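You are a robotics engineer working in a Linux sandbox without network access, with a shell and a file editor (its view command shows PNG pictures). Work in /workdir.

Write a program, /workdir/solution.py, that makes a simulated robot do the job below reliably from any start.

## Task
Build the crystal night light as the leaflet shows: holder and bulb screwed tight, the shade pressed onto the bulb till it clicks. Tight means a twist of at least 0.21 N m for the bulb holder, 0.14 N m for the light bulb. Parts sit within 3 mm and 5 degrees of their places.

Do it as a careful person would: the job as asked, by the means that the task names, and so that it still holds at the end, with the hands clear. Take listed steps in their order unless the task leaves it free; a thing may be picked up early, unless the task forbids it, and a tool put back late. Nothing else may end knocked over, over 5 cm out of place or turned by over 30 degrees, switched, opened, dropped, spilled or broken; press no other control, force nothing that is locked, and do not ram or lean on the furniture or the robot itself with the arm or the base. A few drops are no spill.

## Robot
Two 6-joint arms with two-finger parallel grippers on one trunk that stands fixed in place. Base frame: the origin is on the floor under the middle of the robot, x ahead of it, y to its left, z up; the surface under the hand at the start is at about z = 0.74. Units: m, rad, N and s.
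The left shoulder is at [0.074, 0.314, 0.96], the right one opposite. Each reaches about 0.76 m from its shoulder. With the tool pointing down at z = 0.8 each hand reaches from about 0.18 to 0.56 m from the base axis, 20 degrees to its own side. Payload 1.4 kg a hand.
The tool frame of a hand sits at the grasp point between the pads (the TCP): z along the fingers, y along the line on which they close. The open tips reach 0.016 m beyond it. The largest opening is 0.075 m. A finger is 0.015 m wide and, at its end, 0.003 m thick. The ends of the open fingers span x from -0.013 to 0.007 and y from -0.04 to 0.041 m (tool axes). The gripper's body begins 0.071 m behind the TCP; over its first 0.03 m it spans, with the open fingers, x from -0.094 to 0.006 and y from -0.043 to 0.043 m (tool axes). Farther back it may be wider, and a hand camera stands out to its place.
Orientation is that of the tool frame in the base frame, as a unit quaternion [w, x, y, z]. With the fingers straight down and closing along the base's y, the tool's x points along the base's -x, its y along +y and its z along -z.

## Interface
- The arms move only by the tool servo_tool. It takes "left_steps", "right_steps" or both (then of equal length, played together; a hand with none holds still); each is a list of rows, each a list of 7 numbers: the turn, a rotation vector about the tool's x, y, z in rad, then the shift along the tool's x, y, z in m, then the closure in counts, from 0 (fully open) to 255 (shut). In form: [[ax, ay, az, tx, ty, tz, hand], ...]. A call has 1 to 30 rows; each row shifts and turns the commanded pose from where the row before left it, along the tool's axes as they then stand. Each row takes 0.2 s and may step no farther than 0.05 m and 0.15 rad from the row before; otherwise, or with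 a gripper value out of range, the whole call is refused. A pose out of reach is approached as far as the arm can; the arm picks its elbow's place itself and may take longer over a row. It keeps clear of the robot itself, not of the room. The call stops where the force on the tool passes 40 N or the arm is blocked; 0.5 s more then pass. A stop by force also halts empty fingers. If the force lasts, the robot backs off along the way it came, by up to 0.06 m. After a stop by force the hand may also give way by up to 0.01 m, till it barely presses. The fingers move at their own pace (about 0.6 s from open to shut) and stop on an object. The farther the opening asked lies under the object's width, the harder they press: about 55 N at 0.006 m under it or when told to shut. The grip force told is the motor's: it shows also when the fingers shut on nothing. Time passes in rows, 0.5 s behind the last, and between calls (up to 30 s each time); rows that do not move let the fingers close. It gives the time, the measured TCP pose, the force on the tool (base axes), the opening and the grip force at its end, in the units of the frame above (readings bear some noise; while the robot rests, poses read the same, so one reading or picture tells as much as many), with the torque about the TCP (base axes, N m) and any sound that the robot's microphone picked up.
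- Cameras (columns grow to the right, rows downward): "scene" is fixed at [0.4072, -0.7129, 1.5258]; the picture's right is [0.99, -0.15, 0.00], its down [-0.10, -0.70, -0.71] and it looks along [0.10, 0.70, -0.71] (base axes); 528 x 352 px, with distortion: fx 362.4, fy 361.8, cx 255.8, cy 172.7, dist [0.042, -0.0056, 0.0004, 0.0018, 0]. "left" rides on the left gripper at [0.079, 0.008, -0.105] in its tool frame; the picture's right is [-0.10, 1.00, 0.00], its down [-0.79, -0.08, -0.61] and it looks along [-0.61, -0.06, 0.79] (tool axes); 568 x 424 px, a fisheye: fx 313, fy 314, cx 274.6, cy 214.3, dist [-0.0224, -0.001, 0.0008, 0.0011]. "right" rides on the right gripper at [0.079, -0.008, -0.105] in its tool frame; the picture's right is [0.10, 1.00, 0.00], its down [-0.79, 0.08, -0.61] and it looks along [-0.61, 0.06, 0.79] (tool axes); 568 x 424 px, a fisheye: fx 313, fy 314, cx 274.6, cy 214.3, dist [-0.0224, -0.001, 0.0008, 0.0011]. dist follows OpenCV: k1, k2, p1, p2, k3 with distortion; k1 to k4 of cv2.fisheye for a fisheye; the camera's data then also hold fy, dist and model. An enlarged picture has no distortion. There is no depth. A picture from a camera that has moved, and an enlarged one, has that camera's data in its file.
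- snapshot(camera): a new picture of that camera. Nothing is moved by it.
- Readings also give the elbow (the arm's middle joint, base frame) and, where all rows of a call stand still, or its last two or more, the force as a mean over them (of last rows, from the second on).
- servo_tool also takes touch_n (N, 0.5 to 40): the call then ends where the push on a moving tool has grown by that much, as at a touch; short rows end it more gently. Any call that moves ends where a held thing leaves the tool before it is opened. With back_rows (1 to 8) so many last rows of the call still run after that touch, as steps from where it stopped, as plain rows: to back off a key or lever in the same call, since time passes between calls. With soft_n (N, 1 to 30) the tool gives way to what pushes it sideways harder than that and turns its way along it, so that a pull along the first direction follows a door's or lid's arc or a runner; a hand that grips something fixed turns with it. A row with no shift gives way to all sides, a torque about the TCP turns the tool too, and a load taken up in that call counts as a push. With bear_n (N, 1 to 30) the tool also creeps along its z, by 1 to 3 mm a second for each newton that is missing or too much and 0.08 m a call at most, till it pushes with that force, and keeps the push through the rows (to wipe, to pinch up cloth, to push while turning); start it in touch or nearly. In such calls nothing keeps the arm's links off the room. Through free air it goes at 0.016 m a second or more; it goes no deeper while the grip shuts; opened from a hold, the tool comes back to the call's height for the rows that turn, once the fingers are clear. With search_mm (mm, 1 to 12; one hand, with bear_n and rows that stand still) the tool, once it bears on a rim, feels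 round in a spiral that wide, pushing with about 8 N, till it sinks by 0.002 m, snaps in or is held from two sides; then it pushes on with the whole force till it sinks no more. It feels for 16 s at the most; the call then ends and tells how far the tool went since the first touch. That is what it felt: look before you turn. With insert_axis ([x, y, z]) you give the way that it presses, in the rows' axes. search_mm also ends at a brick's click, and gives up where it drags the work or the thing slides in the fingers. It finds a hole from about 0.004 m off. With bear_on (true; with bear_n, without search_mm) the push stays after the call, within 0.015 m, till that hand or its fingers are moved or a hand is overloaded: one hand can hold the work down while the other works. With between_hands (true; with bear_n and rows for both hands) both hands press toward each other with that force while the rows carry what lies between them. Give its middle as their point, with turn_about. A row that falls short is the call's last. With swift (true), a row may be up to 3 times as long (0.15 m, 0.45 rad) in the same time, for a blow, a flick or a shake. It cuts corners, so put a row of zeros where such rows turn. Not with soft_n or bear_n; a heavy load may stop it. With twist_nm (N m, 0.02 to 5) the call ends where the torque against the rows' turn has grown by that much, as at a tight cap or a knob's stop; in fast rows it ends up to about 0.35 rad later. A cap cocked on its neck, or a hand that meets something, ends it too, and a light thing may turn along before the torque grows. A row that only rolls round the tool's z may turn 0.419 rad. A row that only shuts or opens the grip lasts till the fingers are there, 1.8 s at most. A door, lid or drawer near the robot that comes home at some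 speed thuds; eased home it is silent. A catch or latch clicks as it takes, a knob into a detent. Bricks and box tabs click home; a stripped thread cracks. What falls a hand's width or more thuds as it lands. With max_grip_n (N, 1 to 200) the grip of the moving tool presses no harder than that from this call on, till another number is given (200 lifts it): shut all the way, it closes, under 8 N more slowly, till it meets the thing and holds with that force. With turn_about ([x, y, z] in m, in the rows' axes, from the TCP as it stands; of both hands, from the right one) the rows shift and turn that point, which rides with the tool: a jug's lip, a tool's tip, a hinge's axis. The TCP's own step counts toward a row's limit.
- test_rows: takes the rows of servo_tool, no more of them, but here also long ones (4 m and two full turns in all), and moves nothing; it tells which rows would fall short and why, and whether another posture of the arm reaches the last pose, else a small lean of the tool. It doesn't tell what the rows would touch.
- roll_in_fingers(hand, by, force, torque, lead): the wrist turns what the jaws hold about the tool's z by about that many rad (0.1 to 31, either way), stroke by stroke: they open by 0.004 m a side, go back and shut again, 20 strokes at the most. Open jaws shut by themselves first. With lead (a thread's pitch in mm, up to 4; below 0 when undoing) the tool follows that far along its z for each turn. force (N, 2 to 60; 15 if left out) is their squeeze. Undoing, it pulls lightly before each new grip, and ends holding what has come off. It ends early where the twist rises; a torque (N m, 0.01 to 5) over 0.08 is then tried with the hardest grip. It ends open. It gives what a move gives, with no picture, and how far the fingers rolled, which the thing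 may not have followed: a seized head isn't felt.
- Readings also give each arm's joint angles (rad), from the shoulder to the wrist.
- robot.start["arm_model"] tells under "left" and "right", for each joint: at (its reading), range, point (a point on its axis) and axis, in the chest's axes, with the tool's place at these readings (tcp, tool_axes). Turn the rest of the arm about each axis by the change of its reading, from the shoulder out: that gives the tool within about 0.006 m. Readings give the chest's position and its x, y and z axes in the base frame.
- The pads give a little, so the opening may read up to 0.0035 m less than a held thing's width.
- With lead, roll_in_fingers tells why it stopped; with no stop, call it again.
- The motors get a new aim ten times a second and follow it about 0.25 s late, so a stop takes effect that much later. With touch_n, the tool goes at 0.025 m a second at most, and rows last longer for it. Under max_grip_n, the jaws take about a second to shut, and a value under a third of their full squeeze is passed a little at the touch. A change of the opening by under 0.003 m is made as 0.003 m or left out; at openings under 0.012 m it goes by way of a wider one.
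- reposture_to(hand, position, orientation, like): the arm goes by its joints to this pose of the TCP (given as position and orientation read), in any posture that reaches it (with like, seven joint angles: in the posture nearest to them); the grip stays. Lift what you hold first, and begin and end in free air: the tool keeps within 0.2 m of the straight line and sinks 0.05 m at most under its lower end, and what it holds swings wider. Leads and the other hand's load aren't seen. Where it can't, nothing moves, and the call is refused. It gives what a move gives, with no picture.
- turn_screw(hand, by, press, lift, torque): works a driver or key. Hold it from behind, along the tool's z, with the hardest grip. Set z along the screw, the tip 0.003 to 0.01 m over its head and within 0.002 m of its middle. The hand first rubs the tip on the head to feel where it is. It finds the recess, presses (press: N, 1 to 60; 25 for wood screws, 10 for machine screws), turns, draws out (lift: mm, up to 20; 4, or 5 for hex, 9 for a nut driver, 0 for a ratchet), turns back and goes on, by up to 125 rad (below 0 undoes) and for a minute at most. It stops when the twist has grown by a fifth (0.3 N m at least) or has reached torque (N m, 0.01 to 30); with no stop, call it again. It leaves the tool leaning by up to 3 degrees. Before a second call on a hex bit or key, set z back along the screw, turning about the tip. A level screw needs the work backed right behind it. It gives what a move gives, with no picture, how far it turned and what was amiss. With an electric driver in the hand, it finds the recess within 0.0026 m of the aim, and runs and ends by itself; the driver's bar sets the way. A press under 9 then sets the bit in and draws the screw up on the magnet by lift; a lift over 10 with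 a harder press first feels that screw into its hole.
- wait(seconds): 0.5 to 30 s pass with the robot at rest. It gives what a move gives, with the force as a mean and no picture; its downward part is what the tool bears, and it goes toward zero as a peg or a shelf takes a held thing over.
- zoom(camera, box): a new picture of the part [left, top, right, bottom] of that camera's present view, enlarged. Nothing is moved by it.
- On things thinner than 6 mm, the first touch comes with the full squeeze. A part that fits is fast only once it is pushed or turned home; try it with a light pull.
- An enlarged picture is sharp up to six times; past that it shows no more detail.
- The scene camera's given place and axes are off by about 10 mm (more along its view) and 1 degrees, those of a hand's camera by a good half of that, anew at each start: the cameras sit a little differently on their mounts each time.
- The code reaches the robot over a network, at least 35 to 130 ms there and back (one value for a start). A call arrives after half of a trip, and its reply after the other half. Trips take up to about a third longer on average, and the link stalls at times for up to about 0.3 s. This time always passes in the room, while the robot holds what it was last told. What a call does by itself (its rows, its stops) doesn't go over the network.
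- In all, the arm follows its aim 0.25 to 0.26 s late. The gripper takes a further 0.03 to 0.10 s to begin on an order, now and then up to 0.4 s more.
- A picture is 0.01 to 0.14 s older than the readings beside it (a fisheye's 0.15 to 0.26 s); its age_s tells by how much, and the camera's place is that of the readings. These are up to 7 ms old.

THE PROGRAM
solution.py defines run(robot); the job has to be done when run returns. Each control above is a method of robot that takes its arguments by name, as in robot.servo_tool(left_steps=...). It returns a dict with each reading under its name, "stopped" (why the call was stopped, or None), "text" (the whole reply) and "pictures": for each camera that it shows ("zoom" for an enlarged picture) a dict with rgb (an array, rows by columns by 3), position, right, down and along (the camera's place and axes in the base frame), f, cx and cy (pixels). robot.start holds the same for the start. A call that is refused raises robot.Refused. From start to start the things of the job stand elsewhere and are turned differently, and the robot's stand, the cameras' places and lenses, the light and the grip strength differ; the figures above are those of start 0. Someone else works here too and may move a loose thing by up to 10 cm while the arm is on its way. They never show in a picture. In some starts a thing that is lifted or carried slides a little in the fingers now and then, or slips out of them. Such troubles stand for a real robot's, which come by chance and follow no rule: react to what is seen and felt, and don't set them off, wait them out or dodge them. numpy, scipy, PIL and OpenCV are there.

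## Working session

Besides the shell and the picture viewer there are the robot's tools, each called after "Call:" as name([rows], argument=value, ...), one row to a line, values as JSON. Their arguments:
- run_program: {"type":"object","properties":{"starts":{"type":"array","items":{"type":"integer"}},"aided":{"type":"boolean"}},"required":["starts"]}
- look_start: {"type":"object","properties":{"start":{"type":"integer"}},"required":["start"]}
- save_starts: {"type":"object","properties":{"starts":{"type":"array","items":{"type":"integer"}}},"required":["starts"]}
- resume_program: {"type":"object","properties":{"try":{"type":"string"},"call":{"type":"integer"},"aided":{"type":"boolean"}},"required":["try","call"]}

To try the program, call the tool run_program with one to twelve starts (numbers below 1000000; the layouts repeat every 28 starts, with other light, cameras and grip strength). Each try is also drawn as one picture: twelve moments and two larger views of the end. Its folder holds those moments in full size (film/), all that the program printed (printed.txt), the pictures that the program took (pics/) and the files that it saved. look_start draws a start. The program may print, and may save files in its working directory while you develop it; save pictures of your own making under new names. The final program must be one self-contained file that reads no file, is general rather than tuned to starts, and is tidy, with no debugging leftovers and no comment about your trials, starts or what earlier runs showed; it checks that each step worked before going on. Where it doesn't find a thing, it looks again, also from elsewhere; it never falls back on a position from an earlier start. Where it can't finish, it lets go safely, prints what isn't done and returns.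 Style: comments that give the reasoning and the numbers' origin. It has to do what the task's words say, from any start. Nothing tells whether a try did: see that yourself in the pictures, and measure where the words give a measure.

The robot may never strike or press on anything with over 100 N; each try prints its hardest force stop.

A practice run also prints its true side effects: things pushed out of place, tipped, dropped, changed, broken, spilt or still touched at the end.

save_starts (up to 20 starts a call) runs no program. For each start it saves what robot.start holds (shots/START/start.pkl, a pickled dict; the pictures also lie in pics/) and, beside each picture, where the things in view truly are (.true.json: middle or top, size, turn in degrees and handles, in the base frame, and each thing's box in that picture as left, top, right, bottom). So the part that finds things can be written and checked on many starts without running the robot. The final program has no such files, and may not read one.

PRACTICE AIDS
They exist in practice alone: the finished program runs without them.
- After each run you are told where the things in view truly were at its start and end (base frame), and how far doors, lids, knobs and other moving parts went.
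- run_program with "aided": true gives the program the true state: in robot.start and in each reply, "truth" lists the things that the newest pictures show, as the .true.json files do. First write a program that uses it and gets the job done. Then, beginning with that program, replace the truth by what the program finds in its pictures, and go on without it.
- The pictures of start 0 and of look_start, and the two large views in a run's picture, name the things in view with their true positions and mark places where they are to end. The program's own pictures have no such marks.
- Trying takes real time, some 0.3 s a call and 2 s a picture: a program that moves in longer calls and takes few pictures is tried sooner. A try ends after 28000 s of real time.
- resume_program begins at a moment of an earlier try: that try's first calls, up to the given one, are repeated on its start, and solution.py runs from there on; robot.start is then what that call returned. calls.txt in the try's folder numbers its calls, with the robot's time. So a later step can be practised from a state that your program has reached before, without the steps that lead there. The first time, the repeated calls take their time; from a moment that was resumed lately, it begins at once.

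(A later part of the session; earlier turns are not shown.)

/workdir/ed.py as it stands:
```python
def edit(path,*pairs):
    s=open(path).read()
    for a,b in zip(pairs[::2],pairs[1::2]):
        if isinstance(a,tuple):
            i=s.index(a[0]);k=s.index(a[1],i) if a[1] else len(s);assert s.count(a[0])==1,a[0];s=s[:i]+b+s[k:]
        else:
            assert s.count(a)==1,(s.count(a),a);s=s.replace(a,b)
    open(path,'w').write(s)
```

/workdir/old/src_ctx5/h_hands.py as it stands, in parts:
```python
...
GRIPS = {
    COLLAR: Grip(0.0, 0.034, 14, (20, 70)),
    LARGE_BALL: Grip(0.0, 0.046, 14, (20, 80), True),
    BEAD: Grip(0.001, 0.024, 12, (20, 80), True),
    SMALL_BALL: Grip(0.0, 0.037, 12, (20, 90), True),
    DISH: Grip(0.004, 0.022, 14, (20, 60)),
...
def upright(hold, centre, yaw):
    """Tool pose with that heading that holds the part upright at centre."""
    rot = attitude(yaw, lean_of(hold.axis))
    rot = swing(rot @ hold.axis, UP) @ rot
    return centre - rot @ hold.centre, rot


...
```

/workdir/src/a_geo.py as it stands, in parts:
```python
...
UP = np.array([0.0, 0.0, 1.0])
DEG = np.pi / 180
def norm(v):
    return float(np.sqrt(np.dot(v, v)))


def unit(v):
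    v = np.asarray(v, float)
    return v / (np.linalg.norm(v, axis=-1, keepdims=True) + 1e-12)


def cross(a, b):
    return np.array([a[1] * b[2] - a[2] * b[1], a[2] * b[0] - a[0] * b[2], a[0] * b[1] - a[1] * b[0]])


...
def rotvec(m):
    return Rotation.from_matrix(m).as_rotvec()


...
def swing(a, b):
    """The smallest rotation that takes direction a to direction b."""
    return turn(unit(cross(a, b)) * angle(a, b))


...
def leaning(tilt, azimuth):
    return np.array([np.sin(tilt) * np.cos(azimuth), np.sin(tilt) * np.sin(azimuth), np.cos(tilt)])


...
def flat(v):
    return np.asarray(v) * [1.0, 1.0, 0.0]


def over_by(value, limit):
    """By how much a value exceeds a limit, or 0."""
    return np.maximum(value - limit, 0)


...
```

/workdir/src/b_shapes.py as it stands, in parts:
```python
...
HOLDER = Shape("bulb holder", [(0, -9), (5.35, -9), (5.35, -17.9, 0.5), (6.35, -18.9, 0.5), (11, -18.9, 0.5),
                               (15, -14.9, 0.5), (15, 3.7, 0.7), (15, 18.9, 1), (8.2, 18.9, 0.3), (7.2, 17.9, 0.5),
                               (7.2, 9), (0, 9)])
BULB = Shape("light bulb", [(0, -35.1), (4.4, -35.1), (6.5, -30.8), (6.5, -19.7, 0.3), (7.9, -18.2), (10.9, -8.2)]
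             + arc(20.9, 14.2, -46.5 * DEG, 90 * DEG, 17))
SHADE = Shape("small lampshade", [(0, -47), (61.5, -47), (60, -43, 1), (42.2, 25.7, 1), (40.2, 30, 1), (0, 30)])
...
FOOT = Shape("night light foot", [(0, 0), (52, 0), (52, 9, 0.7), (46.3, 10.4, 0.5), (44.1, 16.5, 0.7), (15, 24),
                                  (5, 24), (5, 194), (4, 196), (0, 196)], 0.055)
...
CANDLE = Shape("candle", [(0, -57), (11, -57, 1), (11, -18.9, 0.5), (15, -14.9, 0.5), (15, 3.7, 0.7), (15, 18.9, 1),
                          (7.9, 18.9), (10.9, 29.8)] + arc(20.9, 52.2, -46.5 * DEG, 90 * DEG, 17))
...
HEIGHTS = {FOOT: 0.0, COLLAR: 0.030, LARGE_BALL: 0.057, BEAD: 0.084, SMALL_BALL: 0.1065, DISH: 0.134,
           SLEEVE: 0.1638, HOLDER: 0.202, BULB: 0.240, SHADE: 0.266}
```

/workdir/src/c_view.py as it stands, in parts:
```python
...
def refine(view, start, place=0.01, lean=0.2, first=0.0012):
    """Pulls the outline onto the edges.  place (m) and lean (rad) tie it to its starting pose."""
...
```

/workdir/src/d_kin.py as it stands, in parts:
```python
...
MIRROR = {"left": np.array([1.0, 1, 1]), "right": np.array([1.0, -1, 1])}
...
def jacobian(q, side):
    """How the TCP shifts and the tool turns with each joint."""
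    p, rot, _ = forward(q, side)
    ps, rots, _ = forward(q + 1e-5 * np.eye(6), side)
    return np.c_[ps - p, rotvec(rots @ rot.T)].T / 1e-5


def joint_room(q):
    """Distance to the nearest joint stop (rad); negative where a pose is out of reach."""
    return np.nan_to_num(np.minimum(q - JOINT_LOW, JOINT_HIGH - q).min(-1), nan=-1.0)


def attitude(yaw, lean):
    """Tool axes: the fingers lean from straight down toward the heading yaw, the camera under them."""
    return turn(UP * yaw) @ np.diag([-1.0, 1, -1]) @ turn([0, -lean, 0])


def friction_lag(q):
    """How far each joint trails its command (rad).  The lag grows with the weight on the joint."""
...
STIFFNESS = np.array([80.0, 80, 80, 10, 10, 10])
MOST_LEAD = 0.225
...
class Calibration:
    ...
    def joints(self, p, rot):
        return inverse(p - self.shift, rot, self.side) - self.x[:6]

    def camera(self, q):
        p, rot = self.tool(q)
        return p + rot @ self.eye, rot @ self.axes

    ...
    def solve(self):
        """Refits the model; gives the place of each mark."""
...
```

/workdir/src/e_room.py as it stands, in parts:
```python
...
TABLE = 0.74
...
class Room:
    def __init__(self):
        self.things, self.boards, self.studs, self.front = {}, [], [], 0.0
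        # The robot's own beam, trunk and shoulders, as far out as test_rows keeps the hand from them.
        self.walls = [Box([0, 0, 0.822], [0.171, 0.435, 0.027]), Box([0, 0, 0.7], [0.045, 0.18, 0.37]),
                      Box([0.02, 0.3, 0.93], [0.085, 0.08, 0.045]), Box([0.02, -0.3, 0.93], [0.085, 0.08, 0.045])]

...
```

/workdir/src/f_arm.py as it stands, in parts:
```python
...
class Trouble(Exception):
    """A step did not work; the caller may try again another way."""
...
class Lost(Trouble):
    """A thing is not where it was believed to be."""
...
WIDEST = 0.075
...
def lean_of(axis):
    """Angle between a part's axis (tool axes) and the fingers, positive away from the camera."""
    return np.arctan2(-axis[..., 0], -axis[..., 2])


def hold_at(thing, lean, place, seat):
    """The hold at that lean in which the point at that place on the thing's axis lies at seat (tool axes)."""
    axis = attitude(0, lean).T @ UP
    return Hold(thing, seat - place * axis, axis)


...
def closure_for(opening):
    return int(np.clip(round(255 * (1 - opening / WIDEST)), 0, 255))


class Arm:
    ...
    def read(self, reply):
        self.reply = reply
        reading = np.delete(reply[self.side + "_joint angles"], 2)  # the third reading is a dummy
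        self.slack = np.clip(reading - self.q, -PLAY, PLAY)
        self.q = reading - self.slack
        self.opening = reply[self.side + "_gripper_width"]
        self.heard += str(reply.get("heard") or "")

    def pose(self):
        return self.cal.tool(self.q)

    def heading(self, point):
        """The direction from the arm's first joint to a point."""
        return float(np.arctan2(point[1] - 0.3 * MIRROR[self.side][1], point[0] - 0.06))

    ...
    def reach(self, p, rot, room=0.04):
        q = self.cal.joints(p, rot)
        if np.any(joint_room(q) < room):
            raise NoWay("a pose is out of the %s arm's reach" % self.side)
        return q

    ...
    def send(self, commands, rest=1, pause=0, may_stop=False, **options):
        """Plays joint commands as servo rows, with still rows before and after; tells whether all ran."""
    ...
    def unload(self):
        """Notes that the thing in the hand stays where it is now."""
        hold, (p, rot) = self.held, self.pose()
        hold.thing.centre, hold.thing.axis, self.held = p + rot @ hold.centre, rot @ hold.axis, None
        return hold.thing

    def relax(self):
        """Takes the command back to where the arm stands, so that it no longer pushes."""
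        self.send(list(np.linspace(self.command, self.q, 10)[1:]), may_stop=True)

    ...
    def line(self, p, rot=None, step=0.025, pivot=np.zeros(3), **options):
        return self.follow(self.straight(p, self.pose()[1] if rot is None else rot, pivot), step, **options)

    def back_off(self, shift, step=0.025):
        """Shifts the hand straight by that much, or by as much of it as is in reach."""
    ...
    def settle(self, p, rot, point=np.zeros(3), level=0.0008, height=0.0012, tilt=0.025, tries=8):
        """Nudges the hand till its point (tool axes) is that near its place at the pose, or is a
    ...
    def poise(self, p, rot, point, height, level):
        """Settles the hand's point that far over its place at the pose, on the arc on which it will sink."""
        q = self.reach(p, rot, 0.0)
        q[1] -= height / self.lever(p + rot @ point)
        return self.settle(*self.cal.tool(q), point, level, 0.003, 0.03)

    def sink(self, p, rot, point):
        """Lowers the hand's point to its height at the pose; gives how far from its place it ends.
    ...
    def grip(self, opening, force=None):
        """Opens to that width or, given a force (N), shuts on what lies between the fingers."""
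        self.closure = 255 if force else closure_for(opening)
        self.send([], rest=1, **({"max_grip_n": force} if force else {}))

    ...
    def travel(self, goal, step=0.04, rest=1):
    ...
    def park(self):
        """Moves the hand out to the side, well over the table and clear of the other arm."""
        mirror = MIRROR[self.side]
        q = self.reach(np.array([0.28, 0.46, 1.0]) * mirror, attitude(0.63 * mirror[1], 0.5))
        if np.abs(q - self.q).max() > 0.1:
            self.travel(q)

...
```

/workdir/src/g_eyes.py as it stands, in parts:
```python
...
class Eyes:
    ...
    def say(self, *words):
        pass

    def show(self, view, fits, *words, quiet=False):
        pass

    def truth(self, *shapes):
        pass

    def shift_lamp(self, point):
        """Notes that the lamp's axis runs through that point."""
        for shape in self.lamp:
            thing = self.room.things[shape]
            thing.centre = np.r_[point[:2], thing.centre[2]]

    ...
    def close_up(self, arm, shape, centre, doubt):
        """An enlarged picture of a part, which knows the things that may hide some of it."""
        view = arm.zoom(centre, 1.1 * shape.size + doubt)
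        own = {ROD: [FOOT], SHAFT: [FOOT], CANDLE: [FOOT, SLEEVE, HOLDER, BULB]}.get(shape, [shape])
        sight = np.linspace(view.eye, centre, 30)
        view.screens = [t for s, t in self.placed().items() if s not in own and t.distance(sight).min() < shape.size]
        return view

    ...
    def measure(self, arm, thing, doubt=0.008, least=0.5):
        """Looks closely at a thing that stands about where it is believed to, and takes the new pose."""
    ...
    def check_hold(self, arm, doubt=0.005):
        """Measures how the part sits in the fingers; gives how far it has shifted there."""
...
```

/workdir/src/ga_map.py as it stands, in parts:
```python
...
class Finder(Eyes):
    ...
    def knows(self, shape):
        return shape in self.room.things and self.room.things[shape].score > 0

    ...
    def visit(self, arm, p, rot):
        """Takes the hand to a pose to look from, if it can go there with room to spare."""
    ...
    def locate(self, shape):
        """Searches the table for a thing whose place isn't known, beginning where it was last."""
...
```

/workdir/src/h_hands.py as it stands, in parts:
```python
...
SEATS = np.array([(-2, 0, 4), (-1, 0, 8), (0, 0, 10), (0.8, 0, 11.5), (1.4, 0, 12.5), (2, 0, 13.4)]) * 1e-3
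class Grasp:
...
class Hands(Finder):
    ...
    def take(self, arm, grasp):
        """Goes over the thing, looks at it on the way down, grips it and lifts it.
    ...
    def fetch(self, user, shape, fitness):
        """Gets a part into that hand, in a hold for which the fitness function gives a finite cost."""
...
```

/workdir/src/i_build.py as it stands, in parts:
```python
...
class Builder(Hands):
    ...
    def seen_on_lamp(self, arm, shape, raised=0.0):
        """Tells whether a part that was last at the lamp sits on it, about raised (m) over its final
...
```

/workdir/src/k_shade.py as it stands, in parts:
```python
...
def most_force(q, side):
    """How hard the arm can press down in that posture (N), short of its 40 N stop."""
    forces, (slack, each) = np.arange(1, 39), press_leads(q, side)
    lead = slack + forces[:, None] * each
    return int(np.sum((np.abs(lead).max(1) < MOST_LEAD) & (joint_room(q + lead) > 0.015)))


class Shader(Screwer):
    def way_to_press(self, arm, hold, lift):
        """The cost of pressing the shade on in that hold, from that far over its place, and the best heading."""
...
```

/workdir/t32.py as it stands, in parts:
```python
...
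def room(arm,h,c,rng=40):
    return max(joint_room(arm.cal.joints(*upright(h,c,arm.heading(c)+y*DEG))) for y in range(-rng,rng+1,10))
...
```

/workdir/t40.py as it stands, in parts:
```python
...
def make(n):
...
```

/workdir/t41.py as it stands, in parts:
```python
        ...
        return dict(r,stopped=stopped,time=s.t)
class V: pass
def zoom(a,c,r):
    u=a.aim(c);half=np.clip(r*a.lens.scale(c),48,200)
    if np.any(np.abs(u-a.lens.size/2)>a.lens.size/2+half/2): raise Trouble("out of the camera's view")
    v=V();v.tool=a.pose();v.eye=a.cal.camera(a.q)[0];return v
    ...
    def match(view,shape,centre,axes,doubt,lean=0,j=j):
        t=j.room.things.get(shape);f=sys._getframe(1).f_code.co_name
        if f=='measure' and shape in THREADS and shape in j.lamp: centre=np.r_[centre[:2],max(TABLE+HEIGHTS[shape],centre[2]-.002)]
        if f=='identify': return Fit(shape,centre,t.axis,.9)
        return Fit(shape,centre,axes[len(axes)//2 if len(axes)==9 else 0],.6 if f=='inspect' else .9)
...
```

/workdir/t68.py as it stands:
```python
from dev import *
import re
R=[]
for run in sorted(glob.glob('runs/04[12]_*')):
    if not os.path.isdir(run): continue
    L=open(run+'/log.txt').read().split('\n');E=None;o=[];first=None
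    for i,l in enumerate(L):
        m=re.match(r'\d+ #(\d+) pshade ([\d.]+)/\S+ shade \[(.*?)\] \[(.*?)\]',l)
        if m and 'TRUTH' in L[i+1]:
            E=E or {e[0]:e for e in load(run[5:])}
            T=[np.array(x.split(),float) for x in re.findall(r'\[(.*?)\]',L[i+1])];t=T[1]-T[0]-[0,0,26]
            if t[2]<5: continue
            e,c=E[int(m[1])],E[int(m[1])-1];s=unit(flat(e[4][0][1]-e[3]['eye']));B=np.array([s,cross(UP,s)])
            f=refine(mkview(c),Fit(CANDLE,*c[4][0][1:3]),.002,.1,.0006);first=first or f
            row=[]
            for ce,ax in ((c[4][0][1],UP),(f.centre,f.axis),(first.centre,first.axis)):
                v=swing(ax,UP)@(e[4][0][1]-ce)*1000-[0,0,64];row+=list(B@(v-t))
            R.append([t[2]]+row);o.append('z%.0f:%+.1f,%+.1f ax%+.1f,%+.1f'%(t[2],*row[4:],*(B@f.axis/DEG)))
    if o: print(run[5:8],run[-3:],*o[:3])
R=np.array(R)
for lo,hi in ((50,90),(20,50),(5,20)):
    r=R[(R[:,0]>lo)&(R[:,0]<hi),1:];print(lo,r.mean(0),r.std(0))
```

```bash
cd /workdir && grep -n "SHADE\|CANDLE\|BULB" src/b_shapes.py src/e_room.py src/h_hands.py | cut -c1-220; sed -n '/^def refine/,/^def search/p' src/c_view.py; grep -n "SEATS\|MOST_LEAD\|STIFFNESS" src/[a-h]*_*.py | head
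```

```text
src/b_shapes.py:119:BULB = Shape("light bulb", [(0, -35.1), (4.4, -35.1), (6.5, -30.8), (6.5, -19.7, 0.3), (7.9, -18.2), (10.9, -8.2)]
src/b_shapes.py:121:SHADE = Shape("small lampshade", [(0, -47), (61.5, -47), (60, -43, 1), (42.2, 25.7, 1), (40.2, 30, 1), (0, 30)])
src/b_shapes.py:130:CANDLE = Shape("candle", [(0, -57), (11, -57, 1), (11, -18.9, 0.5), (15, -14.9, 0.5), (15, 3.7, 0.7), (15, 18.9, 1),
src/b_shapes.py:137:           SLEEVE: 0.1638, HOLDER: 0.202, BULB: 0.240, SHADE: 0.266}
src/e_room.py:11:    SLEEVE: [(11, -19, 19, 0)], HOLDER: [(15, -19, 19, 0)], BULB: [(21, -7, 35, 21), (8, -35, 0, 2)],
src/e_room.py:13:    SHADE: [(62, -47, -10, 0), (52, -10, 30, 0), (7.3, 0, 47, 1)],
src/h_hands.py:106:        ways = [(0.0, 0)] * (shape is not BULB) + [(tilt, a) for a in (180, 130, -130, 95, -95, 60, -60, 0) if tilt > 0.3]
src/h_hands.py:180:                cost = 4 * min(tilt + (shape is BULB), abs(tilt - (GRIPS[shape].lying or np.pi / 2)) + 0.3) + 300 * fall
def refine(view, start, place=0.01, lean=0.2, first=0.0012):
    """Pulls the outline onto the edges.  place (m) and lean (rad) tie it to its starting pose."""
    shape, centre, axis = start.shape, start.centre.copy(), start.axis.copy()
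    scale = view.scale(centre)
    fine = max(0.8, scale * 1.2e-4)
    blur = 0.7 if fine < 1 else 1.0
    spacing = max(shape.reach / 40, 2.5 / scale)
    for width in np.r_[np.geomspace(max(first * scale, 1.5 * fine), fine, 7), fine]:
        points, tangents, w, u, n = view.lines(shape, centre, axis, spacing)
        ok = view.usable(u) & ~view.covered(points)
        shown = w[ok].sum() / max(w.sum(), 1)
        if ok.sum() < 12:
            return Fit(shape, centre, axis, 0.0, None, shown)
        points, tangents, w, u, n = points[ok], tangents[ok], w[ok], u[ok], n[ok]
        reach = int(2.5 * width) + 2
        g = view.edges(u, n, reach, blur)
        s = np.arange(1 - reach, reach)
        peak = (g[:, 1:-1] >= g[:, :-2]) & (g[:, 1:-1] > g[:, 2:])
        merit = peak * g[:, 1:-1] ** 2 / (g[:, 1:-1] ** 2 + 0.025 ** 2) * np.exp(-0.25 * (s / width) ** 2)
        k, i = np.argmax(merit * g[:, 1:-1] ** 0.3, 1), np.arange(len(u))
        a, b, c = g[i, k], g[i, k + 1], g[i, k + 2]
        off = s[k] + np.clip(0.5 * (a - c) / (a - 2 * b + c - 1e-9), -0.5, 0.5)
        sure = merit[i, k] * np.exp(0.25 * (s[k] ** 2 - off ** 2) / width ** 2)

        # An edge point and the eye span a plane with the tangent; the model point belongs in it.
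        plane = unit(np.cross(view.rays(u + off[:, None] * n), tangents))
        e = np.array(across(axis))
        jac = np.c_[plane, np.cross(points - centre, plane) @ e.T]
        gap = np.sum(plane * (points - view.eye), 1)
        weight = w * sure * (scale / width) ** 2 * min(1, 40 / len(u))
        info = jac.T @ (jac * weight[:, None])
        tie = np.array([place ** -2] * 3 + [lean ** -2] * 2)
        drift = np.r_[centre - start.centre, e @ cross(start.axis, axis)]
        step = -np.linalg.solve(info + np.diag(tie), jac.T @ (weight * gap) + tie * drift)
        centre, axis = centre + step[:3], turn(step[3:] @ e) @ axis
    lift = np.zeros((5, 6))
    lift[:3, :3], lift[3:, 3:] = np.eye(3), e
    return Fit(shape, centre, axis, float(w @ sure / w.sum()), lift.T @ info @ lift, shown, w.sum() * spacing)


def thread_scale(view, tip):
    """The rod's true distance over that of tip, going by the 1.5 mm pitch of its thread, and the
    share of the shading there that has such a period."""
    toward, phi = unit(flat(view.eye - tip)), np.linspace(-1, 1, 25)[:, None, None]
    z, ratios = np.linspace(-0.0118, -0.002, 85), np.linspace(0.8, 1.2, 161)
    points = tip + 0.0047 * (np.cos(phi) * toward + np.sin(phi) * cross(UP, toward)) + z[:, None] * UP
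    light = cv2.remap(view.channels(1.0)[..., 0], view.project(points).astype(np.float32), None, cv2.INTER_LINEAR,
                      borderMode=cv2.BORDER_REPLICATE)
    slope, window = np.gradient(np.log(light + 10), axis=1), np.hanning(len(z))
    slope -= (slope @ window / window.sum())[:, None]
    power = np.abs(slope * window @ np.exp(2j * np.pi * np.outer(z, ratios) / 0.0015)) ** 2
    share = np.mean(2 * power / (slope ** 2 @ window * window.sum() + 1e-9)[:, None], 0)
    return ratios[share.argmax()], share.max()


def bore_scores(view, fit, axes):
    """How well each of those axes suits a glass ball.  The glass bends all lines inside it, yet the
    bore's sides still run its way through the picture, 8 mm from the middle, and the ring at its
    nearer end shows true up to 54 degrees from the line of sight."""
    shape, toward = fit.shape, unit(view.eye - fit.centre)
    shrink = max(1, int(view.scale(fit.centre) * 0.00035))
    phi = np.arange(0, 180, 2) * DEG
    ways = (np.c_[np.cos(phi), np.sin(phi)] @ np.array(across(toward)))[:, None]
    normals = np.cross(toward, ways)
    along, aside = (a.reshape(-1, 1) for a in np.meshgrid(np.linspace(-0.6, 0.6, 9) * shape.radius, np.linspace(-0.009, 0.009, 19)))
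    band = view.agreement(fit.centre + along * ways + aside * normals, ways, shrink, 1.0)
    scores = band.max() * np.exp(-(axes @ normals[band.argmax(), 0] / (7 * DEG)) ** 2)

    facing = np.abs(axes @ toward) > np.cos(54 * DEG)
    ends = (axes * np.sign(axes @ toward)[:, None])[facing, None]
    e, phi = unit(np.cross(ends, ways[0])), np.arange(32)[:, None] * np.pi / 16
    out = np.cos(phi) * e + np.sin(phi) * np.cross(ends, e)
    rings = np.full(len(axes), 0.22)  # where no ring can show, it counts like a chance likeness
    rings[facing] = sum(view.agreement(fit.centre + ends * height + radius * out, np.cross(ends, out), shrink, 1.0) / 2
                        for radius, height in ((0.0055, shape.top - 0.001), (0.0065, shape.top)))
    return scores + rings


src/d_kin.py:87:STIFFNESS = np.array([80.0, 80, 80, 10, 10, 10])
src/d_kin.py:88:MOST_LEAD = 0.225
src/h_hands.py:6:SEATS = np.array([(-2, 0, 4), (-1, 0, 8), (0, 0, 10), (0.8, 0, 11.5), (1.4, 0, 12.5), (2, 0, 13.4)]) * 1e-3
src/h_hands.py:29:        i, k = np.repeat(np.flatnonzero(keep), len(SEATS)), np.tile(np.arange(len(SEATS)), keep.sum())
src/h_hands.py:31:        p = thing.centre + axis * grip.place - np.einsum("nij,nj->ni", rot, SEATS[k])
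```

```bash
cd /workdir && cat > t69.py <<'E'
from t40 import *
j=make(0);a=j.right;sh=j.room.things[SHADE]
for r in (.32,.35,.38,.41,.44,.47,.5,.53):
    j.room.things[FOOT].centre=np.r_[np.array([.06,-.3])+r*np.array([np.cos(.7),np.sin(.7)]),TABLE];o=[]
    for lift in (.026,.055,.066,.072):
        best=(0,0)
        for lean in range(20,61,3):
            h=hold_at(sh,lean*DEG,GRIPS[SHADE].place,SEATS[1]);c,yaw=j.way_to_press(a,h,lift)
            if np.isfinite(c):
                q=a.cal.joints(*upright(h,np.r_[j.room.things[FOOT].centre[:2],TABLE+HEIGHTS[SHADE]],yaw));best=max(best,(most_force(q,'right'),lean))
        o.append('%2dN@%d'%best)
    print(r,*o)
E
python3 t69.py; python3 t68.py; for d in runs/039_* runs/04[12]_*; do [ -d $d ] && awk -v d=$d '/press again/{n++} /press .*snap/{print d, "again", n+0, $3; exit}' $d/log.txt; done; sed -n '/def fetch/,$p' src/h_hands.py; sed -n '/def take/,/def /p' src/h_hands.py
```

```text
0.32 38N@35 38N@35 34N@41 34N@41
0.35 38N@35 38N@35 33N@41 33N@41
0.38 38N@32 34N@38 32N@41 32N@41
0.41 38N@23 31N@41 29N@44 29N@44
0.44 34N@26 28N@44 26N@47 26N@47
0.47 29N@41 26N@47 24N@50 24N@50
0.5 25N@47 23N@53 22N@56 21N@59
0.53 21N@56 20N@59 16N@56 16N@56
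041 116 z72:+3.7,+0.5 ax-1.3,+0.1 z31:+3.9,-0.1 ax-0.9,+0.4 z10:+3.3,+0.5 ax-1.0,+0.4
041 117 z67:+5.2,-0.3 ax-1.6,+0.3 z34:+4.6,-0.4 ax+0.1,+0.3 z11:+4.1,-0.4 ax+1.5,+0.7
041 118 z70:+4.6,+0.1 ax-1.7,+0.2 z31:+3.6,+0.2 ax-1.7,+0.3 z11:+3.1,+0.2 ax-1.4,+0.3
041 119 z65:+5.6,+0.5 ax-1.3,+0.7 z32:+5.2,+0.4 ax+0.2,+0.7 z13:+4.9,+0.1 ax+0.5,+0.7
041 122 z73:+3.4,-0.4 ax-0.6,+1.0 z33:+3.5,-0.0 ax-0.1,+1.0 z13:+3.7,+0.4 ax-0.7,+1.6
042 115 z72:+6.1,+0.7 ax-1.3,+1.2 z30:+4.5,+0.5 ax-1.4,+1.1 z12:+4.8,+0.7 ax-1.1,+1.0
042 120 z63:+3.3,-0.2 ax-0.3,+0.7 z30:+4.0,-0.4 ax+0.2,+1.1 z12:+3.8,-0.5 ax-0.1,+1.0
042 121 z62:+4.3,-0.3 ax-0.9,+0.3 z34:+4.4,-0.8 ax-0.3,+0.3 z12:+4.3,-0.8 ax-0.6,+0.4
042 123 z64:+4.3,-0.0 ax-0.4,+1.0 z33:+3.2,+0.1 ax+0.5,+1.3 z11:+3.7,+0.2 ax+0.0,+1.4
042 125 z66:+5.4,+0.8 ax-1.8,+1.2 z34:+4.1,+0.5 ax-1.5,+1.2 z14:+3.6,+0.6 ax-0.6,-0.3
042 127 z69:+3.6,-0.0 ax-0.1,+0.7 z32:+3.5,+0.2 ax+0.3,+0.9 z13:+4.1,-0.1 ax+0.1,+0.7
042 130 z66:+5.8,+0.0 ax-1.0,+1.3 z32:+5.9,-0.4 ax-0.1,+1.2 z13:+5.1,-0.4 ax-1.6,+1.3
042 131 z71:+4.0,-0.4 ax-0.4,-0.1 z33:+2.9,-0.1 ax-1.5,+0.0 z13:+4.2,+0.2 ax-1.0,-0.1
042 140 z60:+5.2,+0.7 ax-1.0,+0.5 z34:+5.4,-0.3 ax-0.2,+0.6 z12:+4.4,+0.7 ax-0.1,+0.4
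50 [2.58 1.63 4.6  0.13 4.6  0.13] [0.93 1.22 0.9  0.43 0.9  0.43]
20 [ 1.59  0.95  2.04 -0.32  4.19 -0.06] [0.96 0.98 1.45 0.53 0.84 0.38]
5 [ 1.04  0.87  1.25 -0.05  4.08  0.1 ] [0.95 1.   1.64 1.25 0.57 0.46]
runs/039_start88 again 0 11.12
runs/041_start116 again 0 18.67
runs/041_start117 again 0 15.5
runs/041_start118 again 0 16.22
runs/041_start119 again 0 16.22
runs/041_start122 again 0 16.27
runs/042_start115 again 0 17.33
runs/042_start120 again 0 17.33
runs/042_start121 again 0 9
runs/042_start123 again 0 17.8
runs/042_start125 again 0 17.33
runs/042_start130 again 0 16.22
runs/042_start131 again 0 17.8
runs/042_start140 again 0 18.4
    def fetch(self, user, shape, fitness):
        """Gets a part into that hand, in a hold for which the fitness function gives a finite cost."""
        for arm in (user, user.other):
            if arm.held and not (arm is user and arm.held.thing.shape is shape and np.isfinite(fitness(arm.held))):
                self.set_aside(arm)
        shifts, examined = 0, False
        for _ in range(8):
            if user.held:
                return
            if not examined:
                self.examine(user, shape)
            arm, pick, drop = self.plan_fetch(user, self.room.things[shape], fitness, shifts < 2)
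            self.truth(shape)
            arm.other.park()
            examined = True
            if self.take(arm, pick) and drop:
                self.put_down(arm, drop.hold.thing, drop.rot)
                shifts, examined = shifts + 1, False
        if not user.held:
            raise Trouble("the %s could not be taken" % shape.name)


    def take(self, arm, grasp):
        """Goes over the thing, looks at it on the way down, grips it and lifts it.

        It stops short and gives False if the robot won't go down there, or if the thing, seen from near,
        is turned otherwise than planned.
        """
        thing, rot, seat = grasp.hold.thing, grasp.rot, grasp.hold.centre
        grip, planned = GRIPS[thing.shape], thing.axis
        sign = np.sign(planned @ rot @ grasp.hold.axis)
        self.tried.setdefault(thing.shape, []).append(rot)
        arm.closure = closure_for(grip.opening)
        arm.travel(arm.reach(grasp.p + 0.045 * UP, rot), rest=2)
        if not arm.allows([arm.reach(grasp.p, rot)]):
            return False
        for height, doubt, least in ((0.016, 0.012, 0.5), (0.004, 0.004, 0.4)):
            self.measure(arm, thing, doubt, least)
            if angle(thing.axis, planned) > 10 * DEG:
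                self.tried[thing.shape].pop()
                return False
            arm.line(thing.centre - rot @ seat + height * UP, rot, 0.012)
        self.measure(arm, thing, 0.003, 0.4)
        n = arm.nudges
        self.say("at grasp", arm.settle(thing.centre - rot @ seat, rot, seat, 0.0012, 0.0009, 0.035), arm.nudges - n, (arm.pose()[0] - thing.centre + rot @ seat) * 1000)
        arm.grip(0, grip.force)
        self.say("gripped", arm.opening, arm.reply[arm.side + "_grasp_force"])
        if abs(arm.opening - grip.width + 0.001) > 0.0035:
            raise Trouble("the %s is not squarely between the fingers" % thing.shape.name)
        p, rot = arm.pose()
        arm.held = Hold(thing, rot.T @ (thing.centre - p) * [1, 0, 1], unit(rot.T @ thing.axis * sign * [1, 0, 1]))
        arm.back_off(0.04 * UP)
        self.check_hold(arm)
        self.tried[thing.shape].pop()
        return True

    def let_go(self, arm):
```

```bash
cd /workdir && awk '/1147 #212/{f=1} f' runs/042_start127/log.txt | cut -c1-150 | head -24; sed -n 1,22p src/h_hands.py; grep -n "def knows" -A3 src/ga_map.py; grep -n "class Thing" -A6 src/e_room.py; grep -n "def visit" -A14 src/ga_map.py
```

```text
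1147 #212 pshade 0.86/0.97 measure [2.2 2.2 1.6] 2.21
1154   press 2 True [ 0.1 -0.1 -0. ] [-0.   0.2  0. ] [2.0, 1.5, 7.6] 
1155   press 4 True [-0.1 -0.1 -0.2] [ 0.1  0.2 -0.1] [-0.4, 0.2, 7.6] 
1157   press 6.615 True [-0.2 -0.2 -0.8] [ 0.2  0.  -0.1] [-1.5, -1.5, 7.3] 
1158   press 9.231 True [-0.  -0.4 -0.8] [ 0.3  0.1 -0.1] [0.8, -0.2, 12.9] 
1160   press 11.85 True [ 0.1 -0.6 -0.8] [ 0.3  0.1 -0. ] [1.0, -0.2, 14.9] 
1162   press 14.46 True [-0.2 -0.8 -1.4] [ 0.4 -0.  -0. ] [0.3, 0.2, 17.6] 
1163   press 17.08 True [-0.6 -1.1 -1.5] [ 0.5 -0.1 -0. ] [-0.7, -0.8, 18.9] 
1165   press 19.69 True [-1.2 -1.5 -3. ] [ 0.6 -0.4 -0. ] [0.2, 0.0, 21.7] 
1166   press 22.31 True [-1.4 -2.  -5.1] [ 0.8 -0.4  0. ] [0.2, -0.4, 24.3] 
1168   press 24.92 True [-1.3 -1.9 -7.6] [ 1.  -0.7  0. ] [-0.7, -0.7, 24.9] 
1169   press 27.54 True [-1.1 -1.8 -8.9] [ 0.9 -0.6  0. ] [-1.9, -1.8, 28.2] 
1171   press 30.15 True [-0.7 -0.7 -9.9] [ 0.5 -0.4 -0.1] [-1.7, -1.6, 30.5] 
1172   press 32.77 True [ 24.9  18.4 -26.2] [-2.   2.9 -0.4] [5.0, 1.1, 26.4] 
1172    TRUTH t bulb [394 -56 980] t0 y87; pshade [ 400  -50 1002] t47 y-45;
1181 TROUBLE the shade has not clicked
1181 press again right 0.05687 26
1185 #213 pshade 0.18/0.83 measure [ -9.9 -13.2  -1.8] 3.68
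1185 TROUBLE the night light foot is not where it was
1190 LOCATE night light foot
1197 #214 t foot 0.74/0.59 new [393.7 -60.8 734.6] 1.023 -5.445 0.8113 0.48
1197    TRUTH t foot [394 -56 838] t0 y55;
1197 press again right 0.07752 26
1205 #216 pshade 0.17/0.82 measure [-15.3  -7.1  -2.7] 4.514
# ----------------------------------------------------------------------------------------------
# Taking things and putting them down
# ----------------------------------------------------------------------------------------------
ANY_LEAN = np.array([-130, 131]) * DEG
# Where on the pads (x, z) the part may sit, from the safest place to the corner of the fingers.
SEATS = np.array([(-2, 0, 4), (-1, 0, 8), (0, 0, 10), (0.8, 0, 11.5), (1.4, 0, 12.5), (2, 0, 13.4)]) * 1e-3


class Grasp:
    def __init__(self, p, rot, hold, cost, seat):
        self.p, self.rot, self.hold, self.cost = p, rot, hold, cost
        self.kind = (round(lean_of(hold.axis) / DEG), seat)  # grasps of one kind hold the part alike


class Hands(Finder):
    def __init__(self, robot):
        super().__init__(robot)
        self.tried = {}

    def grasps(self, arm, thing, leans):
        """The ways to take a thing at such leans that are in reach and clear of the rest, cheapest first."""
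        shape, grip = thing.shape, GRIPS[thing.shape]
159:    def knows(self, shape):
160-        return shape in self.room.things and self.room.things[shape].score > 0
161-
162-    def identify(self, view, shape, centre, doubt, step):
17:class Thing:
18-    """A part in its place; score tells how well it was recognised there, and is 0 once it is lost."""
19-
20-    def __init__(self, shape, centre, axis, score=1.0):
21-        self.shape, self.centre, self.axis = shape, np.array(centre, float), np.array(axis, float)
22-        self.score, self.mark = score, None
23-
236:    def visit(self, arm, p, rot):
237-        """Takes the hand to a pose to look from, if it can go there with room to spare."""
238-        q = arm.cal.joints(p, rot)
239-        if joint_room(q) < 0.04 or arm.clearance(q) < 0.025:
240-            return False
241-        try:
242-            arm.travel(q, rest=2)
243-        except NoWay:
244-            return False
245-        return True
246-
247-    def lookouts(self, arm, places, point=None):
248-        """Takes the hand to each of those lookouts in turn; given a point, to those that face it first."""
249-        mirror = MIRROR[arm.side]
250-        poses = [(np.array(place[:3]) * mirror, attitude(place[3] * DEG * mirror[1], place[4] * DEG)) for place in places]
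```

```bash
cd /workdir && mkdir -p old/src_ctx12a && cp src/[a-l]*_*.py old/src_ctx12a/ && cat > src/k_shade.py <<'E'
# ----------------------------------------------------------------------------------------------
# The shade
# ----------------------------------------------------------------------------------------------
HARDEST_PRESS = 28  # N; much beyond it the fingers slide off the finial


def press_leads(q, side):
    """How far each joint's command has to lead it: to take up its friction, and for each newton downward."""
    each = jacobian(q, side).T @ [0, 0, -1, 0, 0, 0] / STIFFNESS
    return 0.8 * np.clip(each * STIFFNESS * 50, -1, 1) * friction_lag(q), each


def most_force(q, side):
    """How hard the arm can press down in that posture (N) before a joint lags so far that it counts as blocked."""
    forces, (slack, each) = np.arange(1, HARDEST_PRESS + 1), press_leads(q, side)
    lead = slack + forces[:, None] * each
    return int(np.sum((np.abs(lead).max(1) < MOST_LEAD) & (joint_room(q + lead) > 0.015)))


class Shader(Screwer):
    def __init__(self, robot):
        super().__init__(robot)
        self.asides = [20, -20, 0, -40]  # headings to watch from (degrees); each attempt begins with the next

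    def way_to_press(self, arm, hold):
        """The cost of lifting the shade over the bulb and pressing it on in that hold, and the best heading."""
        place, best = np.r_[self.room.things[FOOT].centre[:2], TABLE + HEIGHTS[SHADE]], (np.inf, 0)
        for aside in np.arange(-50, 51, 10) * DEG:
            p, rot = upright(hold, place, arm.heading(place) + aside)
            q = arm.cal.joints(np.array([p, p + 0.072 * UP]), rot)
            if joint_room(q).min() > 0.06 and lean_of(hold.axis) < 80 * DEG:
                cost = (HARDEST_PRESS - most_force(q[0], arm.side)) / 5 + 3 * over_by(0.15, joint_room(q).min()) + 0.3 * abs(aside)
                best = min(best, (cost, arm.heading(place) + aside))
        return best

    def best_press(self):
        """The cost, heading, arm and hold on the finial with which the shade can be pressed hardest."""
        options = []
        for arm, lean in product((self.right, self.left), range(35, 60, 3)):
            hold = hold_at(self.room.things[SHADE], lean * DEG, GRIPS[SHADE].place, SEATS[1])
            options.append((*self.way_to_press(arm, hold), arm, hold))
        return min(options, key=lambda option: option[0])

    def stand_by(self, arm):
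        """Takes a camera to where it sees the holder and the shade over it, from the side and 0.29 m away."""
        place = np.r_[self.room.things[FOOT].centre[:2], 1.02]
        arm.closure = closure_for(WIDEST)
        for aside in self.asides:
            yaw = arm.heading(place) + aside * DEG * MIRROR[arm.side][1]
            if self.visit(arm, place - 0.17 * leaning(np.pi / 2, yaw), attitude(yaw, 78 * DEG)):
                return self.find_candle(arm, 0.022)
        raise Trouble("the lamp can't be seen from the side")

    def find_candle(self, arm, doubt):
        """The holder's place and the lamp's axis, from the outline of sleeve, holder and bulb together."""
        holder = self.room.things[HOLDER]
        view = self.close_up(arm, CANDLE, holder.centre + 0.01 * UP, doubt)
        fit = self.match(view, CANDLE, holder.centre, [UP], doubt, 0.03)
        fit = refine(view, fit, 0.002, 0.1, 0.0006)  # the camera's own tilt is unsure by a degree or two
        self.show(view, [fit], "candle", (fit.centre - holder.centre) * 1000, fit.axis[:2] / DEG)
        if fit.score < 0.45:
            raise Lost(FOOT)
        holder.centre = fit.centre
        self.shift_lamp(fit.centre)
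        return fit

    def shade_offset(self, arm, candle, offset, axis, doubt):
        """How far the shade is from its place on the candle, and its axis, given a guess at both."""
        place = candle.centre + (HEIGHTS[SHADE] - HEIGHTS[HOLDER]) * candle.axis
        # Distances come from the outlines' sizes, and the shade's reads 1.4 % farther than the candle's.
        bias = 0.014 * flat(place - arm.cal.camera(arm.q)[0])
        view = arm.zoom(place + offset, SHADE.size + doubt)
        fit = self.match(view, SHADE, place + offset + bias, [axis], doubt)
        upend = swing(candle.axis, UP)
        offset, axis = upend @ (fit.centre - place - bias), upend @ fit.axis
        self.show(view, [fit], "shade", offset * 1000, axis[:2] / DEG)
        self.truth(SHADE, BULB)
        if fit.score < 0.45:
            raise Trouble("the shade is not seen over the lamp")
        return offset, axis

    def clicked(self):
        return any(word in self.right.heard for word in ("snap", "click"))

    def press(self, arm):
        """Presses straight down with the gripped shade, harder and harder, till it clicks."""
        arm.grip(0, 60)
        (p0, rot0), jac = arm.pose(), jacobian(arm.q, arm.side)
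        rot0 = swing(rot0 @ arm.held.axis, UP) @ rot0
        (slack, each), most = press_leads(arm.q, arm.side), most_force(arm.q, arm.side)
        base = arm.q + slack
        for force in [2, 4] + list(np.linspace(4, most, 2 + most // 3)[1:]):
            p, rot = arm.pose()
            # Under 20 N or so the fingers slide down the finial, till they land on the shade after 9 mm.
            if self.clicked() or norm(flat(p - p0)) > 0.005 or p0[2] - p[2] > 0.014:
                break
            # The springs aren't known exactly, so whatever the hand strays is taken off the next command.
            base = base + 0.7 * np.linalg.solve(jac, np.r_[flat(p0 - p), rotvec(rot0 @ rot.T)])
            going = arm.send(list(np.linspace(arm.command, base + force * each, 4)[1:]), rest=2, may_stop=True)
            self.say("  press", force, going, (arm.pose()[0] - p0) * 1000, rotvec(rot0 @ arm.pose()[1].T) / DEG, arm.reply[arm.side + "_contact_force"], self.right.heard)
            if not going:
                break
        self.truth(SHADE, BULB)
        arm.relax()

    def lower_shade(self, arm):
        """Lowers the shade in that hand onto the bulb, guided by the other hand's camera, and presses it on."""
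        hold, watcher = arm.held, arm.other
        place = self.stand_by(watcher).centre + (HEIGHTS[SHADE] - HEIGHTS[HOLDER]) * UP
        cost, yaw = self.way_to_press(arm, hold)
        if not np.isfinite(cost):
            raise Trouble("the shade sits badly in the fingers")

        def over(height):
            return upright(hold, place + height * UP, yaw)

        def look(doubt):
            """Corrects the place that this arm aims at by what the other sees; gives how far aside the shade is."""
            nonlocal place
            self.check_hold(arm)
            p, rot = arm.pose()
            centre = p + rot @ hold.centre
            offset = self.shade_offset(watcher, candle, centre - place, rot @ hold.axis, doubt)[0]
            place = centre - offset
            return norm(flat(offset))

        arm.travel(arm.reach(*over(0.072)), rest=2)  # its rim clears the bulb from 0.056 m up
        candle = self.find_candle(watcher, 0.008)  # once the shade hides the bulb, the outline tells too little
        self.right.heard, pressed = "", False
        try:
            for height, doubt in ((0.066, 0.02), (0.034, 0.006), (0.012, 0.004)):
                arm.line(*over(height), 0.012)
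                arm.settle(*over(height), hold.centre, 0.0012, 0.003, 0.015, 5)
                look(doubt)
            # The clip takes only within 2 mm of the bulb's axis, so that is checked once it rests there.
            for tolerance in (0.0011, 0.0014, 0.0017, 0.002):
                self.say("  step", arm.poise(*over(0), hold.centre, 0.009, 0.0007))
                self.say("  sunk", arm.sink(*over(-0.0035), hold.centre) * 1000)
                if look(0.004) < tolerance:
                    self.press(arm)
                    pressed = True
                    break
                arm.line(*over(0.009), 0.006)
        finally:
            # Without a click, it is lifted off again, or left on the bulb for an arm that presses much harder.
            best = self.best_press()
            if arm.held and (self.clicked() or pressed and best[2] is watcher and best[0] < cost - 0.8):
                arm.unload().score = 0
                arm.grip(GRIPS[SHADE].opening + 0.006)
                arm.back_off(0.025 * UP, 0.012)
            elif arm.held:
                arm.grip(0, GRIPS[SHADE].force)
                arm.back_off((place[2] + 0.066 - (arm.pose()[0] + arm.pose()[1] @ hold.centre)[2]) * UP, 0.012)
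                self.check_hold(arm, 0.012)
        if not arm.held and not self.seen_on_lamp(watcher, SHADE):
            raise Lost(SHADE)
        if not self.clicked():
            raise Trouble("the shade has not clicked")

    def retake_shade(self):
        """Lifts the shade that rests on the bulb off it, with the arm that presses hardest; gives that arm."""
        cost, yaw, arm, hold = self.best_press()
        self.say("retake", arm.side, cost, lean_of(hold.axis) / DEG)
        if not np.isfinite(cost):
            raise Trouble("no hand reaches the top of the shade")
        arm.other.park()
        try:
            arm.closure = closure_for(GRIPS[SHADE].opening)
            arm.travel(arm.reach(*upright(hold, hold.thing.centre + 0.045 * UP, yaw)), rest=2)
            self.measure(arm, hold.thing, 0.025, 0.45)
            self.take(arm, Grasp(*upright(hold, hold.thing.centre, yaw), hold, cost, 1))
        finally:
            self.lamp.remove(SHADE)
            hold.thing.score = float(bool(arm.held))
        if not arm.held:
            raise Lost(SHADE)
        arm.back_off(0.026 * UP)
        return arm

    def fit_shade(self):
        """Puts the shade on the bulb and presses it till it clicks."""
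        self.asides.append(self.asides.pop(0))
        if not self.knows(FOOT):
            self.locate(FOOT)
        if SHADE not in self.lamp and (self.knows(SHADE) or not self.seen_on_lamp(self.left, SHADE)):
            arm = self.left if self.left.held else self.right
            arm.other.park()
            self.fetch(arm, SHADE, lambda hold: self.way_to_press(arm, hold)[0])
            self.lower_shade(arm)
        elif not self.clicked():
            self.lower_shade(self.retake_shade())
        arm = min(self.left, self.right, key=lambda arm: arm.pose()[0][2] > 1.045)  # not the hand over the finial
        candle = self.stand_by(arm)
        offset, axis = self.shade_offset(arm, candle, np.zeros(3), UP, 0.012)
        aside = cross(UP, unit(flat(candle.centre - arm.cal.camera(arm.q)[0])))  # with the bulb hidden, distances are unsure
        if abs(offset @ aside) > 0.003 or abs(axis @ aside) > 5 * DEG:
            raise Trouble("the shade is not square on the bulb")


E
python3 - <<'E'
import re
s=open('/workdir/t41.py').read()
if 'test_rows' not in s:
    s=s.replace("class V: pass","    def test_rows(s,**o): return {'text':'every row is in reach'}\nclass V: pass\ndev.thread_scale=lambda v,t:(1.,.5)")
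    open('/workdir/t41.py','w').write(s)
E
time python3 t41.py 0 1 17
```

```text
--- 0
   end 10 t 470 calls 263 cpu 11
--- 1
   end 10 t 481 calls 262 cpu 10
--- 17
   end 10 t 475 calls 264 cpu 10
real	0m32.849s
user	0m32.728s
sys	0m0.254s
```

```bash
cd /workdir && python3 - <<'E'
from ed import edit
edit('src/k_shade.py',"""        if SHADE not in self.lamp and (self.knows(SHADE) or not self.seen_on_lamp(self.left, SHADE)):
            arm = self.left if self.left.held else self.right
            arm.other.park()""","""        arm = self.left if self.left.held else self.right
        if SHADE not in self.lamp and (self.knows(SHADE) or not self.seen_on_lamp(self.left, SHADE)):
            arm.other.park()""",
"""            self.lower_shade(self.retake_shade())
        arm = min(self.left, self.right, key=lambda arm: arm.pose()[0][2] > 1.045)  # not the hand over the finial
        candle = self.stand_by(arm)
        offset, axis = self.shade_offset(arm, candle, np.zeros(3), UP, 0.012)
        aside = cross(UP, unit(flat(candle.centre - arm.cal.camera(arm.q)[0])))  # with the bulb hidden, distances are unsure
""","""            arm = self.retake_shade()
            self.lower_shade(arm)
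        watcher = arm.other
        candle = self.stand_by(watcher)
        offset, axis = self.shade_offset(watcher, candle, np.zeros(3), UP, 0.012)
        aside = cross(UP, unit(flat(candle.centre - watcher.cal.camera(watcher.q)[0])))  # without the bulb, distances are unsure
""")
E
python3 t41.py 12 && ./mk.sh e0 && cat mk.sh && wc solution.py
```

```text
--- 12
   end 10 t 458 calls 250 cpu 9
#!/bin/sh
export LC_ALL=C; cd /workdir; cat src/[a-w]*_*.py src/x2.py src/$1.py > solution.py; python3 -m py_compile solution.py
  2697  18666 147418 solution.py
```

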